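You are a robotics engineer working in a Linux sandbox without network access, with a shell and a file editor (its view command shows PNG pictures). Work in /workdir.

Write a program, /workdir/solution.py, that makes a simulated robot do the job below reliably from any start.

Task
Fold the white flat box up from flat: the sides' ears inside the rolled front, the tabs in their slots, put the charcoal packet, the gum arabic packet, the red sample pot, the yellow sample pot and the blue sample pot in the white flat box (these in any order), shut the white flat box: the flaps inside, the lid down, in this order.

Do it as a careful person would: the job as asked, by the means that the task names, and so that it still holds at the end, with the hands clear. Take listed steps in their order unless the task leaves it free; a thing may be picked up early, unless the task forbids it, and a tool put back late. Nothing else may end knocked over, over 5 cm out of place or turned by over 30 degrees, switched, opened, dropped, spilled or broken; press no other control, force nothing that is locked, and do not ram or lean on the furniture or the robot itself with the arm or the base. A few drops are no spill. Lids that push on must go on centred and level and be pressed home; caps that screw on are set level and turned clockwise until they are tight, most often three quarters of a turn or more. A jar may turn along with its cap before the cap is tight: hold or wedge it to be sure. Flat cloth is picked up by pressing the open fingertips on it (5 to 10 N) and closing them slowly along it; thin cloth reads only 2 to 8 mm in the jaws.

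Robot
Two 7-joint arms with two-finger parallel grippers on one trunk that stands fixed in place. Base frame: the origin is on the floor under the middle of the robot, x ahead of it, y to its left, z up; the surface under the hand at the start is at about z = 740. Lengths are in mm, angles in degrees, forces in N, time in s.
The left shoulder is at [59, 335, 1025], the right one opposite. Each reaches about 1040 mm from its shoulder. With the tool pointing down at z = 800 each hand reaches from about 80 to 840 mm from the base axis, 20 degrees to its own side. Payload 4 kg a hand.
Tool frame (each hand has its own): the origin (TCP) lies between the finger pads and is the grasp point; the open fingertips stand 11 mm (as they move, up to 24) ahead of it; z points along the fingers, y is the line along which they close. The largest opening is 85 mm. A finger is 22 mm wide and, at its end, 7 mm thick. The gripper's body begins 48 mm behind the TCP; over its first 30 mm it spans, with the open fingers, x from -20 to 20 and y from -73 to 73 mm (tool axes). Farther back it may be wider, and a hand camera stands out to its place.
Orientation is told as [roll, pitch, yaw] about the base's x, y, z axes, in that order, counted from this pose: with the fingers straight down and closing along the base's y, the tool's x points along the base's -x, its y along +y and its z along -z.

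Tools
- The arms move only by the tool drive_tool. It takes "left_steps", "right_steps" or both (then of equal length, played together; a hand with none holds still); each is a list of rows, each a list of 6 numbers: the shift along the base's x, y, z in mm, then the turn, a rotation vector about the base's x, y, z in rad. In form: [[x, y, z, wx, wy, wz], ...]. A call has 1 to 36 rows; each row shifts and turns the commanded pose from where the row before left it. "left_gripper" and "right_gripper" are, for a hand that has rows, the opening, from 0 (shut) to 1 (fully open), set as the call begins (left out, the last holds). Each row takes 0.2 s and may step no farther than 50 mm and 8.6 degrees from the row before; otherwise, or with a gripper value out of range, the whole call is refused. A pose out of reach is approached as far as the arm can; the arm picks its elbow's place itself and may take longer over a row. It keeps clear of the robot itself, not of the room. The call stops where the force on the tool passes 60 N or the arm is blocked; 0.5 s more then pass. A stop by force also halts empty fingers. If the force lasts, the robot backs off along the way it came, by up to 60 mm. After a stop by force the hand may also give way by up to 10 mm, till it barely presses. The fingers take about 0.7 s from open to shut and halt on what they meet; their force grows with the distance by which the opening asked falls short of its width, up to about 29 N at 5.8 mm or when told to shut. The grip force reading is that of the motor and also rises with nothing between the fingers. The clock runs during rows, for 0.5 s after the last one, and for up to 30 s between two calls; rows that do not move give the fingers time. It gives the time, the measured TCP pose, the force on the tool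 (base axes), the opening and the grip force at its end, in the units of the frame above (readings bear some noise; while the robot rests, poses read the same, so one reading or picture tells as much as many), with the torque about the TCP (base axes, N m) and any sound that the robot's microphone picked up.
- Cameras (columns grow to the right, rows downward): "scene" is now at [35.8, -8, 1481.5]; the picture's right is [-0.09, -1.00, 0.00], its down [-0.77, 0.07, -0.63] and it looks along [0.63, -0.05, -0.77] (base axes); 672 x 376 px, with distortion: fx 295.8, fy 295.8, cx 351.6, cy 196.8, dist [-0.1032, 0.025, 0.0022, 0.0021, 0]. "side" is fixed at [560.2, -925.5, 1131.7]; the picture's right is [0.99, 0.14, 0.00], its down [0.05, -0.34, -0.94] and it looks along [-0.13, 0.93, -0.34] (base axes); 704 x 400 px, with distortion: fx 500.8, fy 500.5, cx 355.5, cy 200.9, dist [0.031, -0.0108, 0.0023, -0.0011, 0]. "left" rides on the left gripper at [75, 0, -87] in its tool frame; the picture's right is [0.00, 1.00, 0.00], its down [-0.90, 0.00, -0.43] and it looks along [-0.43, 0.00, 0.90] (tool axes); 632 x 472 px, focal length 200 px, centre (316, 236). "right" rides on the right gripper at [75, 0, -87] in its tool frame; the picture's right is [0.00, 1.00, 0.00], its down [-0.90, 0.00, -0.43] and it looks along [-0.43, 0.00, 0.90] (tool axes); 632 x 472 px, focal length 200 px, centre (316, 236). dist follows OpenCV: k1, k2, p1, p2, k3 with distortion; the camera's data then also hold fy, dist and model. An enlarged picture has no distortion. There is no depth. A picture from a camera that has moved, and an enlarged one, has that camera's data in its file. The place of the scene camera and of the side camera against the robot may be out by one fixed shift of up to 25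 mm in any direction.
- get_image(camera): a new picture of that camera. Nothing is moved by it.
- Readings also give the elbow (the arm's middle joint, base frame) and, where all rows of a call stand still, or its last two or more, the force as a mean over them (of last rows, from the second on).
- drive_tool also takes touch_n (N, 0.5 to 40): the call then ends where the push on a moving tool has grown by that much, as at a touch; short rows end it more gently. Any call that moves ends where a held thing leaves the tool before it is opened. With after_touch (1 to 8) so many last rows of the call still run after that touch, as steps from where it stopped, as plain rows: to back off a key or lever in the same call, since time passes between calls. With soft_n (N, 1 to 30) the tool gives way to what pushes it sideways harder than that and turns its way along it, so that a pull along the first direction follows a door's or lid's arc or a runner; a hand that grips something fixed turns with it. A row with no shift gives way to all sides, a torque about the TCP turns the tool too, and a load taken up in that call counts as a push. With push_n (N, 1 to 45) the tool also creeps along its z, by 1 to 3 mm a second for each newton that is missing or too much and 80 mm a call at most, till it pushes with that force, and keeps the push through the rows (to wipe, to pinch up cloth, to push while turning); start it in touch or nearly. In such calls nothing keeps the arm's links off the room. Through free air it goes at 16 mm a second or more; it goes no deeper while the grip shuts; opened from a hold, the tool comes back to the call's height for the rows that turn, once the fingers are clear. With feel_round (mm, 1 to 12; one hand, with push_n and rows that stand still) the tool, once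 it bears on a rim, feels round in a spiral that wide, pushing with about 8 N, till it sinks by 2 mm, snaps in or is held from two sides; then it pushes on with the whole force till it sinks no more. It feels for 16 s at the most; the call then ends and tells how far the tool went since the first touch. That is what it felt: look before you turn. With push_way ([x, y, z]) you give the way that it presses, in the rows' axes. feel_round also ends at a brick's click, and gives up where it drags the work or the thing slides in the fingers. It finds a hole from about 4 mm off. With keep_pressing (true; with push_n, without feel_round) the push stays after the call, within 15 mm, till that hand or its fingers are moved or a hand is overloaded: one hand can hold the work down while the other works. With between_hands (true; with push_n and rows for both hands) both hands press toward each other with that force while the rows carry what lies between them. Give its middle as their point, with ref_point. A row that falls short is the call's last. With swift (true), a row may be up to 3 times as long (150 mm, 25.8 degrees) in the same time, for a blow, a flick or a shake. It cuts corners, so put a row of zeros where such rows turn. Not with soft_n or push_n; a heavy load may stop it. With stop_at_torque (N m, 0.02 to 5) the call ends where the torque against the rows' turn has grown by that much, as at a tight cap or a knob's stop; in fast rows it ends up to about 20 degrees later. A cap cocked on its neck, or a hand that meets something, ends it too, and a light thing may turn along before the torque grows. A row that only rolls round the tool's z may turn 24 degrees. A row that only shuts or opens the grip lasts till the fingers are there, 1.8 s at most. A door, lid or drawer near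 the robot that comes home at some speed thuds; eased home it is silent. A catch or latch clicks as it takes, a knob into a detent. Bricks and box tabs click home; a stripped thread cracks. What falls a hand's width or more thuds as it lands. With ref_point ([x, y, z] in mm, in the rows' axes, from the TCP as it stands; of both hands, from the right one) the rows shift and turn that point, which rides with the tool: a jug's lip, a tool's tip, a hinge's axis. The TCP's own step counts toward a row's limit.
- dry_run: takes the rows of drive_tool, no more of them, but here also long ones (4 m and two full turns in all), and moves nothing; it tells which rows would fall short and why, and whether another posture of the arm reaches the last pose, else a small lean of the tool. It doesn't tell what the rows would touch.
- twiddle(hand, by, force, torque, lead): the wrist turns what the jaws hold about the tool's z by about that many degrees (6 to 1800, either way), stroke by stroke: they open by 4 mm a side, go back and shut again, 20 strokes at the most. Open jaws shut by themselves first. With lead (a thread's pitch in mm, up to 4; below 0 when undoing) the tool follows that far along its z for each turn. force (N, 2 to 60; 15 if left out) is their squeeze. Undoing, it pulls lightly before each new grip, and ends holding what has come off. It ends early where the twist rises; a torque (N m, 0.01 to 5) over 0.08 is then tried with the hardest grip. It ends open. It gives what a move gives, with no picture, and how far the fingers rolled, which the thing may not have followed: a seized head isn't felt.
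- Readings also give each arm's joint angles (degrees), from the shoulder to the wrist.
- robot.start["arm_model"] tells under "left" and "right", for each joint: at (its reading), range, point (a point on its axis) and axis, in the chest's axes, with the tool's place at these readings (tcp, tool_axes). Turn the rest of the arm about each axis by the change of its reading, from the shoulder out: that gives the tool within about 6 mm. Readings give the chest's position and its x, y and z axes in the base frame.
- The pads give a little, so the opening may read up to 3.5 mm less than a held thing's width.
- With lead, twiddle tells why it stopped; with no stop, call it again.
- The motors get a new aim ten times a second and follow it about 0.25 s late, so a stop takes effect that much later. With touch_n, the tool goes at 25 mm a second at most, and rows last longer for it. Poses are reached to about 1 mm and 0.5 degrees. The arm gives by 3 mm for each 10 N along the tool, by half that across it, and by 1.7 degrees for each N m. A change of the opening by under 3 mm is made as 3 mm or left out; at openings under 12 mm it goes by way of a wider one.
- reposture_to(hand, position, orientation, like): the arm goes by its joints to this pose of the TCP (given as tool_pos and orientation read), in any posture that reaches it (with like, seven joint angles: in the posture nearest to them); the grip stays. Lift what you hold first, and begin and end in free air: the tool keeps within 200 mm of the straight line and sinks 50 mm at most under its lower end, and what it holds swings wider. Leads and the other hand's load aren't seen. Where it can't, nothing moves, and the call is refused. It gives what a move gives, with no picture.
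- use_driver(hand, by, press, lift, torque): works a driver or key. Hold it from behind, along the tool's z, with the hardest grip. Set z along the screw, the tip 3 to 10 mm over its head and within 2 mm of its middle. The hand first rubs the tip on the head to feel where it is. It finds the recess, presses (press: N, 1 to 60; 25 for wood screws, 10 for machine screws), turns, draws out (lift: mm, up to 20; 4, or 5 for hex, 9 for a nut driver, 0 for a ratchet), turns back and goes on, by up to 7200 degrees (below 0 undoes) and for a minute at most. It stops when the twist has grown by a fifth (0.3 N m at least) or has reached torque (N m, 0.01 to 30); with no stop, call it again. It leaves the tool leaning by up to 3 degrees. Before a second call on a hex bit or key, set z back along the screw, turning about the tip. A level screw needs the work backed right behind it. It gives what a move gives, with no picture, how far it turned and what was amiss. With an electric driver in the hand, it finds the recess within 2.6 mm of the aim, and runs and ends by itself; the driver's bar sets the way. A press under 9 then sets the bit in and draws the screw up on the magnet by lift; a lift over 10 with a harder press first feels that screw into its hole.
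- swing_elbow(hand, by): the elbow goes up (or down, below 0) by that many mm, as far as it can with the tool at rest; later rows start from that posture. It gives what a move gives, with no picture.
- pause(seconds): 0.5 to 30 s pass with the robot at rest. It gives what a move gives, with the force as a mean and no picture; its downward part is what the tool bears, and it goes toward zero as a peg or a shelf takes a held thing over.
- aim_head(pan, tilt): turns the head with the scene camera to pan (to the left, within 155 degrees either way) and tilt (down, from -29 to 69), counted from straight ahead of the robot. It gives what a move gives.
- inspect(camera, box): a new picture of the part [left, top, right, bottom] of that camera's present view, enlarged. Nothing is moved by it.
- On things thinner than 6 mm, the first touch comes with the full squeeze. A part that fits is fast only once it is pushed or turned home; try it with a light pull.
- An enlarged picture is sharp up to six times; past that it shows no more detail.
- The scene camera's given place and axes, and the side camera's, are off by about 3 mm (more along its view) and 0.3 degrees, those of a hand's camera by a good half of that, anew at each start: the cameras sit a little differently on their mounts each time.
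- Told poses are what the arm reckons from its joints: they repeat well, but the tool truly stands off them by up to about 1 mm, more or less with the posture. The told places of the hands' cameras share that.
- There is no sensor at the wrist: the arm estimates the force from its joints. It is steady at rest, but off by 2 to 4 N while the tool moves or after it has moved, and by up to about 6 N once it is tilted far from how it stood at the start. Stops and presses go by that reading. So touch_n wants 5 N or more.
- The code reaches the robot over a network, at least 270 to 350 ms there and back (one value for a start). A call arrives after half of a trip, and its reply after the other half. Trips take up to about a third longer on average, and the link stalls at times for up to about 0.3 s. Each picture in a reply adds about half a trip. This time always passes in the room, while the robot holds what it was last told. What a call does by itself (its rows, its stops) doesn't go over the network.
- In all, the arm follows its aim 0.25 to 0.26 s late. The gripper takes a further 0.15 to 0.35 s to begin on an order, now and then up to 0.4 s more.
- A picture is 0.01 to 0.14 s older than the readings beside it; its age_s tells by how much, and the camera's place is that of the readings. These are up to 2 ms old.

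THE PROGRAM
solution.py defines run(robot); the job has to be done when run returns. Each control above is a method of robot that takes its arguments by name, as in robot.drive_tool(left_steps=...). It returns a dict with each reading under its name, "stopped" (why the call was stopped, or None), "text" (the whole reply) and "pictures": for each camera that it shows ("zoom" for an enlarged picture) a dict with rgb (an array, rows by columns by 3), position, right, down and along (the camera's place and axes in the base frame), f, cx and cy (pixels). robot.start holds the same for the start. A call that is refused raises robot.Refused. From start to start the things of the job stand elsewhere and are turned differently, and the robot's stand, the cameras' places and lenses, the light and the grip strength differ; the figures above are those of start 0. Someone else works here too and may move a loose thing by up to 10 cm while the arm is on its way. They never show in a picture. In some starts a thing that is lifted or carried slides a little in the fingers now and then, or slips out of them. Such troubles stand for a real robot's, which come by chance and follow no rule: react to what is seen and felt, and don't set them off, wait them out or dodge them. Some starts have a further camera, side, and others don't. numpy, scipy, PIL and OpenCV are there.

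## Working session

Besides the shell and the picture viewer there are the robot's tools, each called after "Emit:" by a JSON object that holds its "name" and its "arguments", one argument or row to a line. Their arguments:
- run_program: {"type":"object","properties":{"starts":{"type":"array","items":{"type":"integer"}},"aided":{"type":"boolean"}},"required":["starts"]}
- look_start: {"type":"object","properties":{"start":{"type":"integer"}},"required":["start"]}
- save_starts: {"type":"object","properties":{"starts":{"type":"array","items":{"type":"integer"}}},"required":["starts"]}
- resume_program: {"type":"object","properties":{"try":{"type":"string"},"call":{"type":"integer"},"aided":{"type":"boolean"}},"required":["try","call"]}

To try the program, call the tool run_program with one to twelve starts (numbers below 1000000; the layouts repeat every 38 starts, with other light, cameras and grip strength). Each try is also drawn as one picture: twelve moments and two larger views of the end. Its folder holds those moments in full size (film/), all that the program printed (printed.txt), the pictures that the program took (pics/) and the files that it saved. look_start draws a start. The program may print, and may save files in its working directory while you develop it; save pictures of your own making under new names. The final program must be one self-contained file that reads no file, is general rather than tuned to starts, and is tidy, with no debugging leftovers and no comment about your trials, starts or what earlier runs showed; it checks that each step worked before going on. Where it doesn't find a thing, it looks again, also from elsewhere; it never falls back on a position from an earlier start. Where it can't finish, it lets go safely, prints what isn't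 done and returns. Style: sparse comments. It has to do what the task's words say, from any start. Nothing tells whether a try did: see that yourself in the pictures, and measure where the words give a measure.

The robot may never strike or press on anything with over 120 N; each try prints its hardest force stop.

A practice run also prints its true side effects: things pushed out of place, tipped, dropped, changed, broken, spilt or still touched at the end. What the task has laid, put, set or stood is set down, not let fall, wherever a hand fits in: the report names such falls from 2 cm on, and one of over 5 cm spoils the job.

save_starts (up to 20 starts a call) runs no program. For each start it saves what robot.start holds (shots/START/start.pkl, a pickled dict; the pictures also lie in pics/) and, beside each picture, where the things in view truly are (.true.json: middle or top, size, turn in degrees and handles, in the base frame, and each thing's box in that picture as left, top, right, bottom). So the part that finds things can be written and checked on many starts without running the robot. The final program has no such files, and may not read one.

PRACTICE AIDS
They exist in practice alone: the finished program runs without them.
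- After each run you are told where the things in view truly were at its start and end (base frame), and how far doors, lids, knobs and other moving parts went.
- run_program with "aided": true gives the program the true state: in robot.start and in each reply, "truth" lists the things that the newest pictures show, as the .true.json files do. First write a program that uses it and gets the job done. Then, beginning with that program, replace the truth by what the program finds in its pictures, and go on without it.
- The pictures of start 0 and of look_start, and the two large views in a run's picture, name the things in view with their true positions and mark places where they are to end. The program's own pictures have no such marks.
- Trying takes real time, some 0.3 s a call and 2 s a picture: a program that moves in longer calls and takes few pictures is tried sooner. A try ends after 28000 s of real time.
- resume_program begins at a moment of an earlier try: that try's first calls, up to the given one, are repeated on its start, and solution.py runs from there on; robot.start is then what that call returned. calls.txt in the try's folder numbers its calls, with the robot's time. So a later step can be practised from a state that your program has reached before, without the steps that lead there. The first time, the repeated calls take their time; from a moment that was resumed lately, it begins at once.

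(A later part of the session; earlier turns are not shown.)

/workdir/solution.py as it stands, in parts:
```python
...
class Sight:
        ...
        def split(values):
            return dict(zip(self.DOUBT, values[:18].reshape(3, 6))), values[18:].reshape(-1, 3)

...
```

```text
truly, parts that move: white flat box inner wall turns from 90 (shut) to 0 (open) degrees: -0 at the start, -1.3 to 110.1 on the way, 87.7 at the end; white flat box wall top turns from 90 (shut) to 0 (open) degrees: -0 at the start, -0 to 115.7 on the way, 91.5 at the end; white flat box front wall turns from 90 (shut) to 0 (open) degrees: -0 at the start, -0.1 to 91.3 on the way, 89.4 at the end; white flat box right back ear turns from 90 (shut) to 0 (open) degrees: 0 at the start, -42 to 158.4 on the way, 85.6 at the end; white flat box right front ear turns from 90 (shut) to 0 (open) degrees: -0 at the start, -42 to 158.8 on the way, 89.6 at the end; white flat box right side turns from 90 (shut) to 0 (open) degrees: 0 at the start, 0 to 150.2 on the way, 89.7 at the end; white flat box left front ear turns from 90 (shut) to 0 (open) degrees: -0 at the start, -55.2 to 159.4 on the way, 89.6 at the end; white flat box right lid wing turns from 90 (shut) to 0 (open) degrees: 0 at the start, 0 to 101.8 on the way, 87.9 at the end
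put the red sample pot in the box: it slipped out of the fingers
put the yellow sample pot in the box: it slipped out of the fingers
The box is folded, packed and shut.

start 108: the program ran to its end; ended at 622 s after 319 calls; force stops 0; side effects: none; picture: runs/081_start108/film.png
truly, at the start (base frame, mm): white flat box middle [626.0, -20.0, 741.0], turned -161.0 degrees; charcoal packet middle [697.0, -454.0, 757.0], turned -68.0 degrees; white flat box inside top [627.0, -21.0, 743.0], turned -161.0 degrees; gum arabic packet middle [599.0, -492.0, 758.0], turned -68.0 degrees; sample pot middle [678.0, 336.0, 763.0], turned -73.0 degrees; sample pot middle [601.0, 312.0, 763.0], turned -73.0 degrees; sample pot middle [525.0, 289.0, 763.0], turned -73.0 degrees; white flat box right lid wing middle [594.0, -245.0, 741.0], turned to 0.0 degrees (shut 90.0, open 0.0); white flat box right back ear middle [551.0, -153.0, 741.0], turned to 0.0 degrees (shut 90.0, open 0.0); jar board middle [601.0, 312.0, 744.0], turned -73.0 degrees; white flat box inner wall middle [574.0, 131.0, 741.0], turned to -0.0 degrees (shut 90.0, open 0.0); white flat box lid middle [691.0, -208.0, 741.0], turned to 0.0 degrees (shut 90.0, open 0.0); white flat box lid flap middle [721.0, -296.0, 741.0], turned to 0.0 degrees (shut 90.0, open 0.0); white flat box wall top middle [584.0, 104.0, 741.0], turned to -0.0 degrees (shut 90.0, open 0.0); goods board middle [646.0, -474.0, 744.0], turned -68.0 degrees; white flat box front wall middle [593.0, 77.0, 741.0], turned to -0.0 degrees (shut 90.0, open 0.0)
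truly, at the end (base frame, mm): white flat box middle [551.0, 16.0, 741.0], turned -175.0 degrees; charcoal packet middle [525.0, 39.0, 752.0], turned 4.0 degrees; white flat box inside top [551.0, 14.0, 743.0], turned -175.0 degrees; gum arabic packet middle [598.0, -14.0, 753.0], turned -85.0 degrees; sample pot middle [547.0, -10.0, 758.0], turned -68.0 degrees; sample pot middle [604.0, 44.0, 758.0], turned -66.0 degrees; sample pot middle [497.0, -14.0, 758.0], turned -63.0 degrees; jar board middle [601.0, 312.0, 744.0], turned -73.0 degrees; white flat box wall top middle [545.0, 89.0, 792.0], turned to 91.3 degrees (shut 90.0, open 0.0); white flat box front wall middle [544.0, 92.0, 767.0], turned to 89.4 degrees (shut 90.0, open 0.0); white flat box inner wall middle [545.0, 85.0, 767.0], turned to 87.9 degrees (shut 90.0, open 0.0); white flat box lid flap middle [545.0, 81.0, 765.0], turned to 90.2 degrees (shut 90.0, open 0.0); white flat box right front ear middle [485.0, 84.0, 767.0], turned to 89.6 degrees (shut 90.0, open 0.0); white flat box left front ear middle [604.0, 94.0, 767.0], turned to 89.6 degrees (shut 90.0, open 0.0); white flat box back wall middle [557.0, -60.0, 767.0], turned to 90.5 degrees (shut 90.0, open 0.0); white flat box lid middle [551.0, 11.0, 789.0], turned to 92.2 degrees (shut 90.0, open 0.0)
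truly, parts that move: white flat box right lid wing turns from 90 (shut) to 0 (open) degrees: 0 at the start, 0 to 101.1 on the way, 87.9 at the end; white flat box right back ear turns from 90 (shut) to 0 (open) degrees: 0 at the start, -65.2 to 159.9 on the way, 86.3 at the end; white flat box inner wall turns from 90 (shut) to 0 (open) degrees: -0 at the start, -1.3 to 123 on the way, 87.9 at the end; white flat box lid turns from 90 (shut) to 0 (open) degrees: 0 at the start, -2.6 to 92.2 on the way, 92.2 at the end; white flat box lid flap turns from 90 (shut) to 0 (open) degrees: 0 at the start, 0 to 170.7 on the way, 90.2 at the end; white flat box wall top turns from 90 (shut) to 0 (open) degrees: -0 at the start, -0 to 94.8 on the way, 91.3 at the end; white flat box front wall turns from 90 (shut) to 0 (open) degrees: -0 at the start, -0 to 90.7 on the way, 89.4 at the end; white flat box back wall turns from 90 (shut) to 0 (open) degrees: -0 at the start, -1.1 to 90.5 on the way, 90.5 at the end
The box is folded, packed and shut.

start 109: the program ran to its end; ended at 679 s after 341 calls; force stops 0; side effects: none; picture: runs/081_start109/film.png
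truly, at the start (base frame, mm): white flat box middle [613.0, -9.0, 741.0], turned 172.0 degrees; charcoal packet middle [625.0, -499.0, 757.0], turned -126.0 degrees; white flat box inside top [613.0, -11.0, 743.0], turned 172.0 degrees; gum arabic packet middle [540.0, -437.0, 758.0], turned -126.0 degrees; sample pot middle [713.0, 313.0, 763.0], turned -87.0 degrees; sample pot middle [633.0, 309.0, 763.0], turned -87.0 degrees; sample pot middle [553.0, 305.0, 763.0], turned -87.0 degrees; white flat box right lid wing middle [482.0, -196.0, 741.0], turned to 0.0 degrees (shut 90.0, open 0.0); white flat box lid middle [586.0, -207.0, 741.0], turned to 0.0 degrees (shut 90.0, open 0.0); white flat box right back ear middle [486.0, -94.0, 741.0], turned to 0.0 degrees (shut 90.0, open 0.0); white flat box lid flap middle [573.0, -298.0, 741.0], turned to 0.0 degrees (shut 90.0, open 0.0); white flat box back wall middle [599.0, -111.0, 741.0], turned to -0.0 degrees (shut 90.0, open 0.0); white flat box left lid wing middle [688.0, -224.0, 741.0], turned to 0.0 degrees (shut 90.0, open 0.0); white flat box right side middle [500.0, 6.0, 741.0], turned to 0.0 degrees (shut 90.0, open 0.0); white flat box right front ear middle [514.0, 108.0, 741.0], turned to -0.0 degrees (shut 90.0, open 0.0); white flat box left back ear middle [713.0, -126.0, 741.0], turned to 0.0 degrees (shut 90.0, open 0.0)
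truly, at the end (base frame, mm): white flat box middle [574.0, 15.0, 741.0], turned -180.0 degrees; charcoal packet middle [548.0, 42.0, 752.0], turned 179.0 degrees; white flat box inside top [574.0, 14.0, 743.0], turned -180.0 degrees; gum arabic packet middle [617.0, -16.0, 753.0], turned 90.0 degrees; sample pot middle [567.0, -10.0, 758.0], turned -85.0 degrees; sample pot middle [631.0, 40.0, 758.0], turned -85.0 degrees; sample pot middle [521.0, -10.0, 758.0], turned -65.0 degrees; jar board middle [633.0, 309.0, 744.0], turned -87.0 degrees; white flat box wall top middle [574.0, 89.0, 792.0], turned to 93.4 degrees (shut 90.0, open 0.0); white flat box front wall middle [574.0, 92.0, 767.0], turned to 89.5 degrees (shut 90.0, open 0.0); white flat box inner wall middle [574.0, 85.0, 767.0], turned to 85.8 degrees (shut 90.0, open 0.0); white flat box lid flap middle [574.0, 81.0, 765.0], turned to 90.0 degrees (shut 90.0, open 0.0); white flat box right front ear middle [514.0, 89.0, 767.0], turned to 89.6 degrees (shut 90.0, open 0.0); white flat box left front ear middle [633.0, 89.0, 767.0], turned to 89.6 degrees (shut 90.0, open 0.0); white flat box back wall middle [574.0, -61.0, 767.0], turned to 90.5 degrees (shut 90.0, open 0.0); white flat box lid middle [574.0, 11.0, 789.0], turned to 92.2 degrees (shut 90.0, open 0.0)
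truly, parts that move: white flat box right lid wing turns from 90 (shut) to 0 (open) degrees: 0 at the start, 0 to 99.7 on the way, 87.9 at the end; white flat box lid turns from 90 (shut) to 0 (open) degrees: 0 at the start, -1.2 to 92.2 on the way, 92.2 at the end; white flat box right back ear turns from 90 (shut) to 0 (open) degrees: 0 at the start, -61.3 to 158.9 on the way, 86.5 at the end; white flat box lid flap turns from 90 (shut) to 0 (open) degrees: 0 at the start, 0 to 169.7 on the way, 90 at the end; white flat box back wall turns from 90 (shut) to 0 (open) degrees: -0 at the start, -2 to 90.5 on the way, 90.5 at the end; white flat box left lid wing turns from 90 (shut) to 0 (open) degrees: 0 at the start, 0 to 172 on the way, 91.7 at the end; white flat box right side turns from 90 (shut) to 0 (open) degrees: 0 at the start, 0 to 156.6 on the way, 89.7 at the end; white flat box right front ear turns from 90 (shut) to 0 (open) degrees: -0 at the start, -61.4 to 158.2 on the way, 89.6 at the end
The box is folded, packed and shut.

start 110: the program ran to its end; ended at 611 s after 322 calls; force stops 0; side effects: none; picture: runs/081_start110/film.png
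truly, at the start (base frame, mm): white flat box middle [634.0, 31.0, 741.0], turned 155.0 degrees; charcoal packet middle [621.0, -356.0, 757.0], turned -99.0 degrees; white flat box inside top [633.0, 29.0, 743.0], turned 155.0 degrees; gum arabic packet middle [517.0, -339.0, 758.0], turned -99.0 degrees; sample pot middle [728.0, 364.0, 763.0], turned -87.0 degrees; sample pot middle [648.0, 360.0, 763.0], turned -87.0 degrees; sample pot middle [568.0, 355.0, 763.0], turned -87.0 degrees; white flat box lid flap middle [512.0, -235.0, 741.0], turned to 0.0 degrees (shut 90.0, open 0.0); white flat box lid middle [551.0, -151.0, 741.0], turned to 0.0 degrees (shut 90.0, open 0.0); white flat box right front ear middle [572.0, 171.0, 741.0], turned to -0.0 degrees (shut 90.0, open 0.0); white flat box right lid wing middle [455.0, -110.0, 741.0], turned to 0.0 degrees (shut 90.0, open 0.0); jar board middle [648.0, 360.0, 744.0], turned -87.0 degrees; white flat box left lid wing middle [644.0, -197.0, 741.0], turned to 0.0 degrees (shut 90.0, open 0.0); goods board middle [566.0, -347.0, 744.0], turned -99.0 degrees; white flat box back wall middle [591.0, -62.0, 741.0], turned to -0.0 degrees (shut 90.0, open 0.0); white flat box inner wall middle [700.0, 176.0, 741.0], turned to -0.0 degrees (shut 90.0, open 0.0)
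truly, at the end (base frame, mm): white flat box middle [564.0, 72.0, 741.0], turned -179.0 degrees; charcoal packet middle [537.0, 97.0, 752.0], turned 2.0 degrees; white flat box inside top [564.0, 71.0, 743.0], turned -179.0 degrees; gum arabic packet middle [609.0, 42.0, 753.0], turned -89.0 degrees; sample pot middle [559.0, 46.0, 758.0], turned -88.0 degrees; sample pot middle [619.0, 97.0, 758.0], turned -88.0 degrees; sample pot middle [510.0, 43.0, 758.0], turned -88.0 degrees; jar board middle [648.0, 360.0, 744.0], turned -87.0 degrees; white flat box wall top middle [562.0, 146.0, 792.0], turned to 93.7 degrees (shut 90.0, open 0.0); white flat box front wall middle [562.0, 149.0, 767.0], turned to 89.5 degrees (shut 90.0, open 0.0); white flat box inner wall middle [562.0, 142.0, 767.0], turned to 85.5 degrees (shut 90.0, open 0.0); white flat box lid flap middle [563.0, 138.0, 765.0], turned to 90.4 degrees (shut 90.0, open 0.0); white flat box right front ear middle [503.0, 144.0, 767.0], turned to 89.6 degrees (shut 90.0, open 0.0); white flat box left front ear middle [622.0, 147.0, 767.0], turned to 89.6 degrees (shut 90.0, open 0.0); white flat box back wall middle [566.0, -4.0, 767.0], turned to 90.5 degrees (shut 90.0, open 0.0); white flat box lid middle [564.0, 68.0, 789.0], turned to 92.2 degrees (shut 90.0, open 0.0)
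truly, parts that move: white flat box lid flap turns from 90 (shut) to 0 (open) degrees: 0 at the start, 0 to 171.2 on the way, 90.4 at the end; white flat box lid turns from 90 (shut) to 0 (open) degrees: 0 at the start, -2.7 to 92.2 on the way, 92.2 at the end; white flat box right front ear turns from 90 (shut) to 0 (open) degrees: -0 at the start, -45.8 to 158.3 on the way, 89.6 at the end; white flat box right lid wing turns from 90 (shut) to 0 (open) degrees: 0 at the start, 0 to 103.4 on the way, 87.9 at the end; white flat box left lid wing turns from 90 (shut) to 0 (open) degrees: 0 at the start, 0 to 172 on the way, 91.2 at the end; white flat box back wall turns from 90 (shut) to 0 (open) degrees: -0 at the start, -2 to 90.5 on the way, 90.5 at the end; white flat box inner wall turns from 90 (shut) to 0 (open) degrees: -0 at the start, -1.3 to 108.7 on the way, 85.5 at the end; white flat box right side turns from 90 (shut) to 0 (open) degrees: 0 at the start, 0 to 152.6 on the way, 89.7 at the end
The box is folded, packed and shut.
```

```bash
cd /workdir; cmp solution.py runs/081_start110/solution.py && cmp solution.py runs/080_start85/solution.py && echo same file
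python3 - <<'EOF'
from PIL import Image, ImageDraw
import glob,os
def sheet(ps,cols,W,H,out,crop=None):
    m=Image.new('RGB',(W*cols,H*((len(ps)+cols-1)//cols)))
    for k,p in enumerate(ps):
        im=Image.open(p).convert('RGB')
        if crop: im=im.crop(crop)
        im=im.resize((W,H),Image.LANCZOS)
        ImageDraw.Draw(im).text((4,4),p.split('/')[-3][4:]+' '+os.path.basename(p),fill=(255,255,0))
        m.paste(im,((k%cols)*W,(k//cols)*H))
    m.save(out)
ps=[]
for s in (101,107):
    al=sorted(glob.glob(f'/workdir/runs/081_start{s}/pics/*.png'))
    last=[i for i,p in enumerate(al) if p.endswith('_left.png')][-1]
    zs=[p for p in al[:last] if p.endswith('zoom.png')]
    ps+=zs[-5:]+[al[last]]
sheet(ps,4,380,285,'/tmp/slips.png')
sheet([sorted(glob.glob(d+'/pics/*_right.png'))[-1] for d in sorted(glob.glob('/workdir/runs/081_start*'))],4,320,240,'/tmp/ends2.png',(166,0,466,225))
EOF
```

```text
same file
```

View /tmp/slips.png

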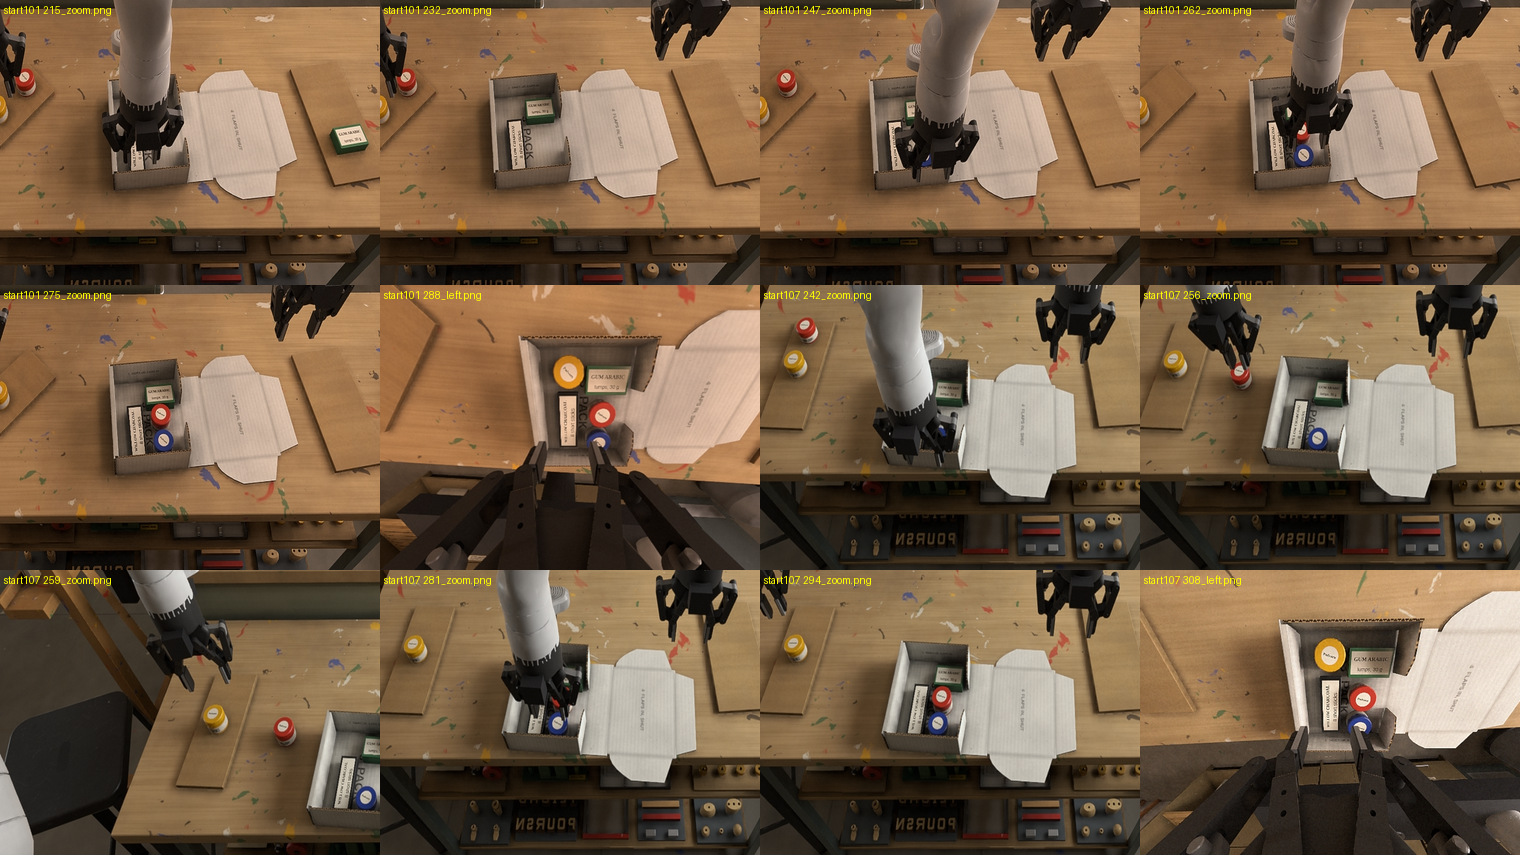

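View /tmp/ends2.png

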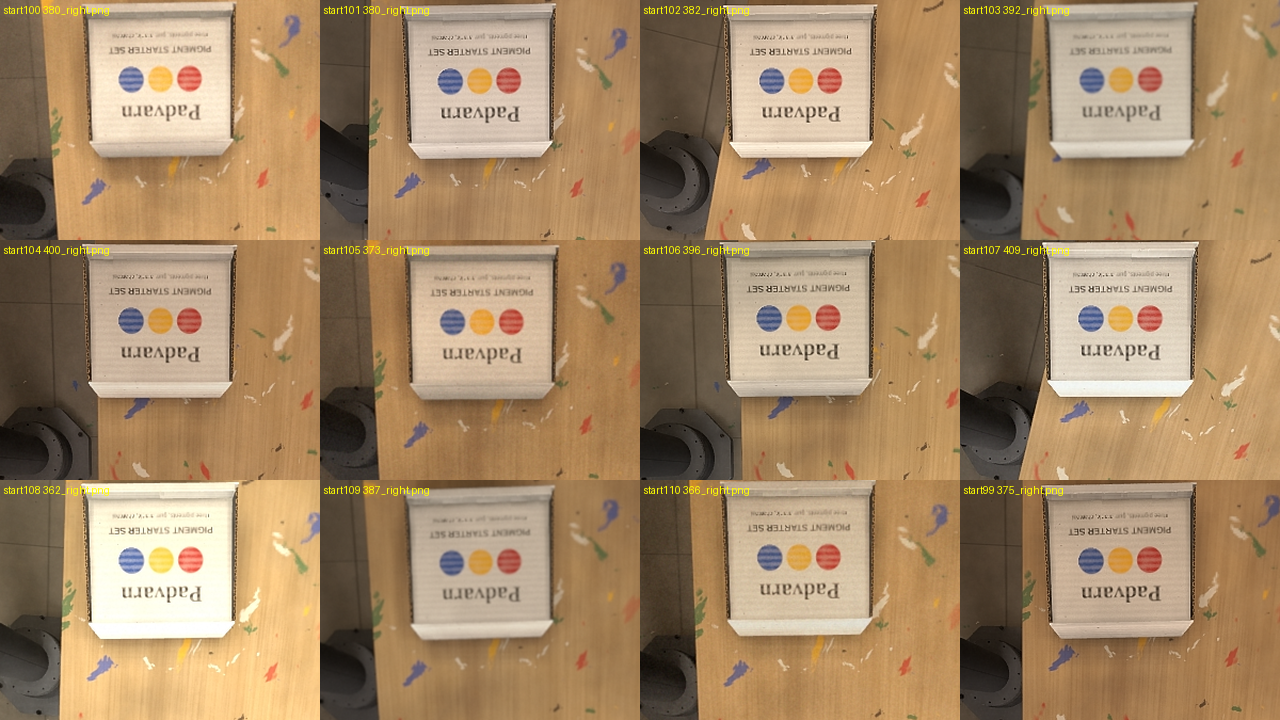

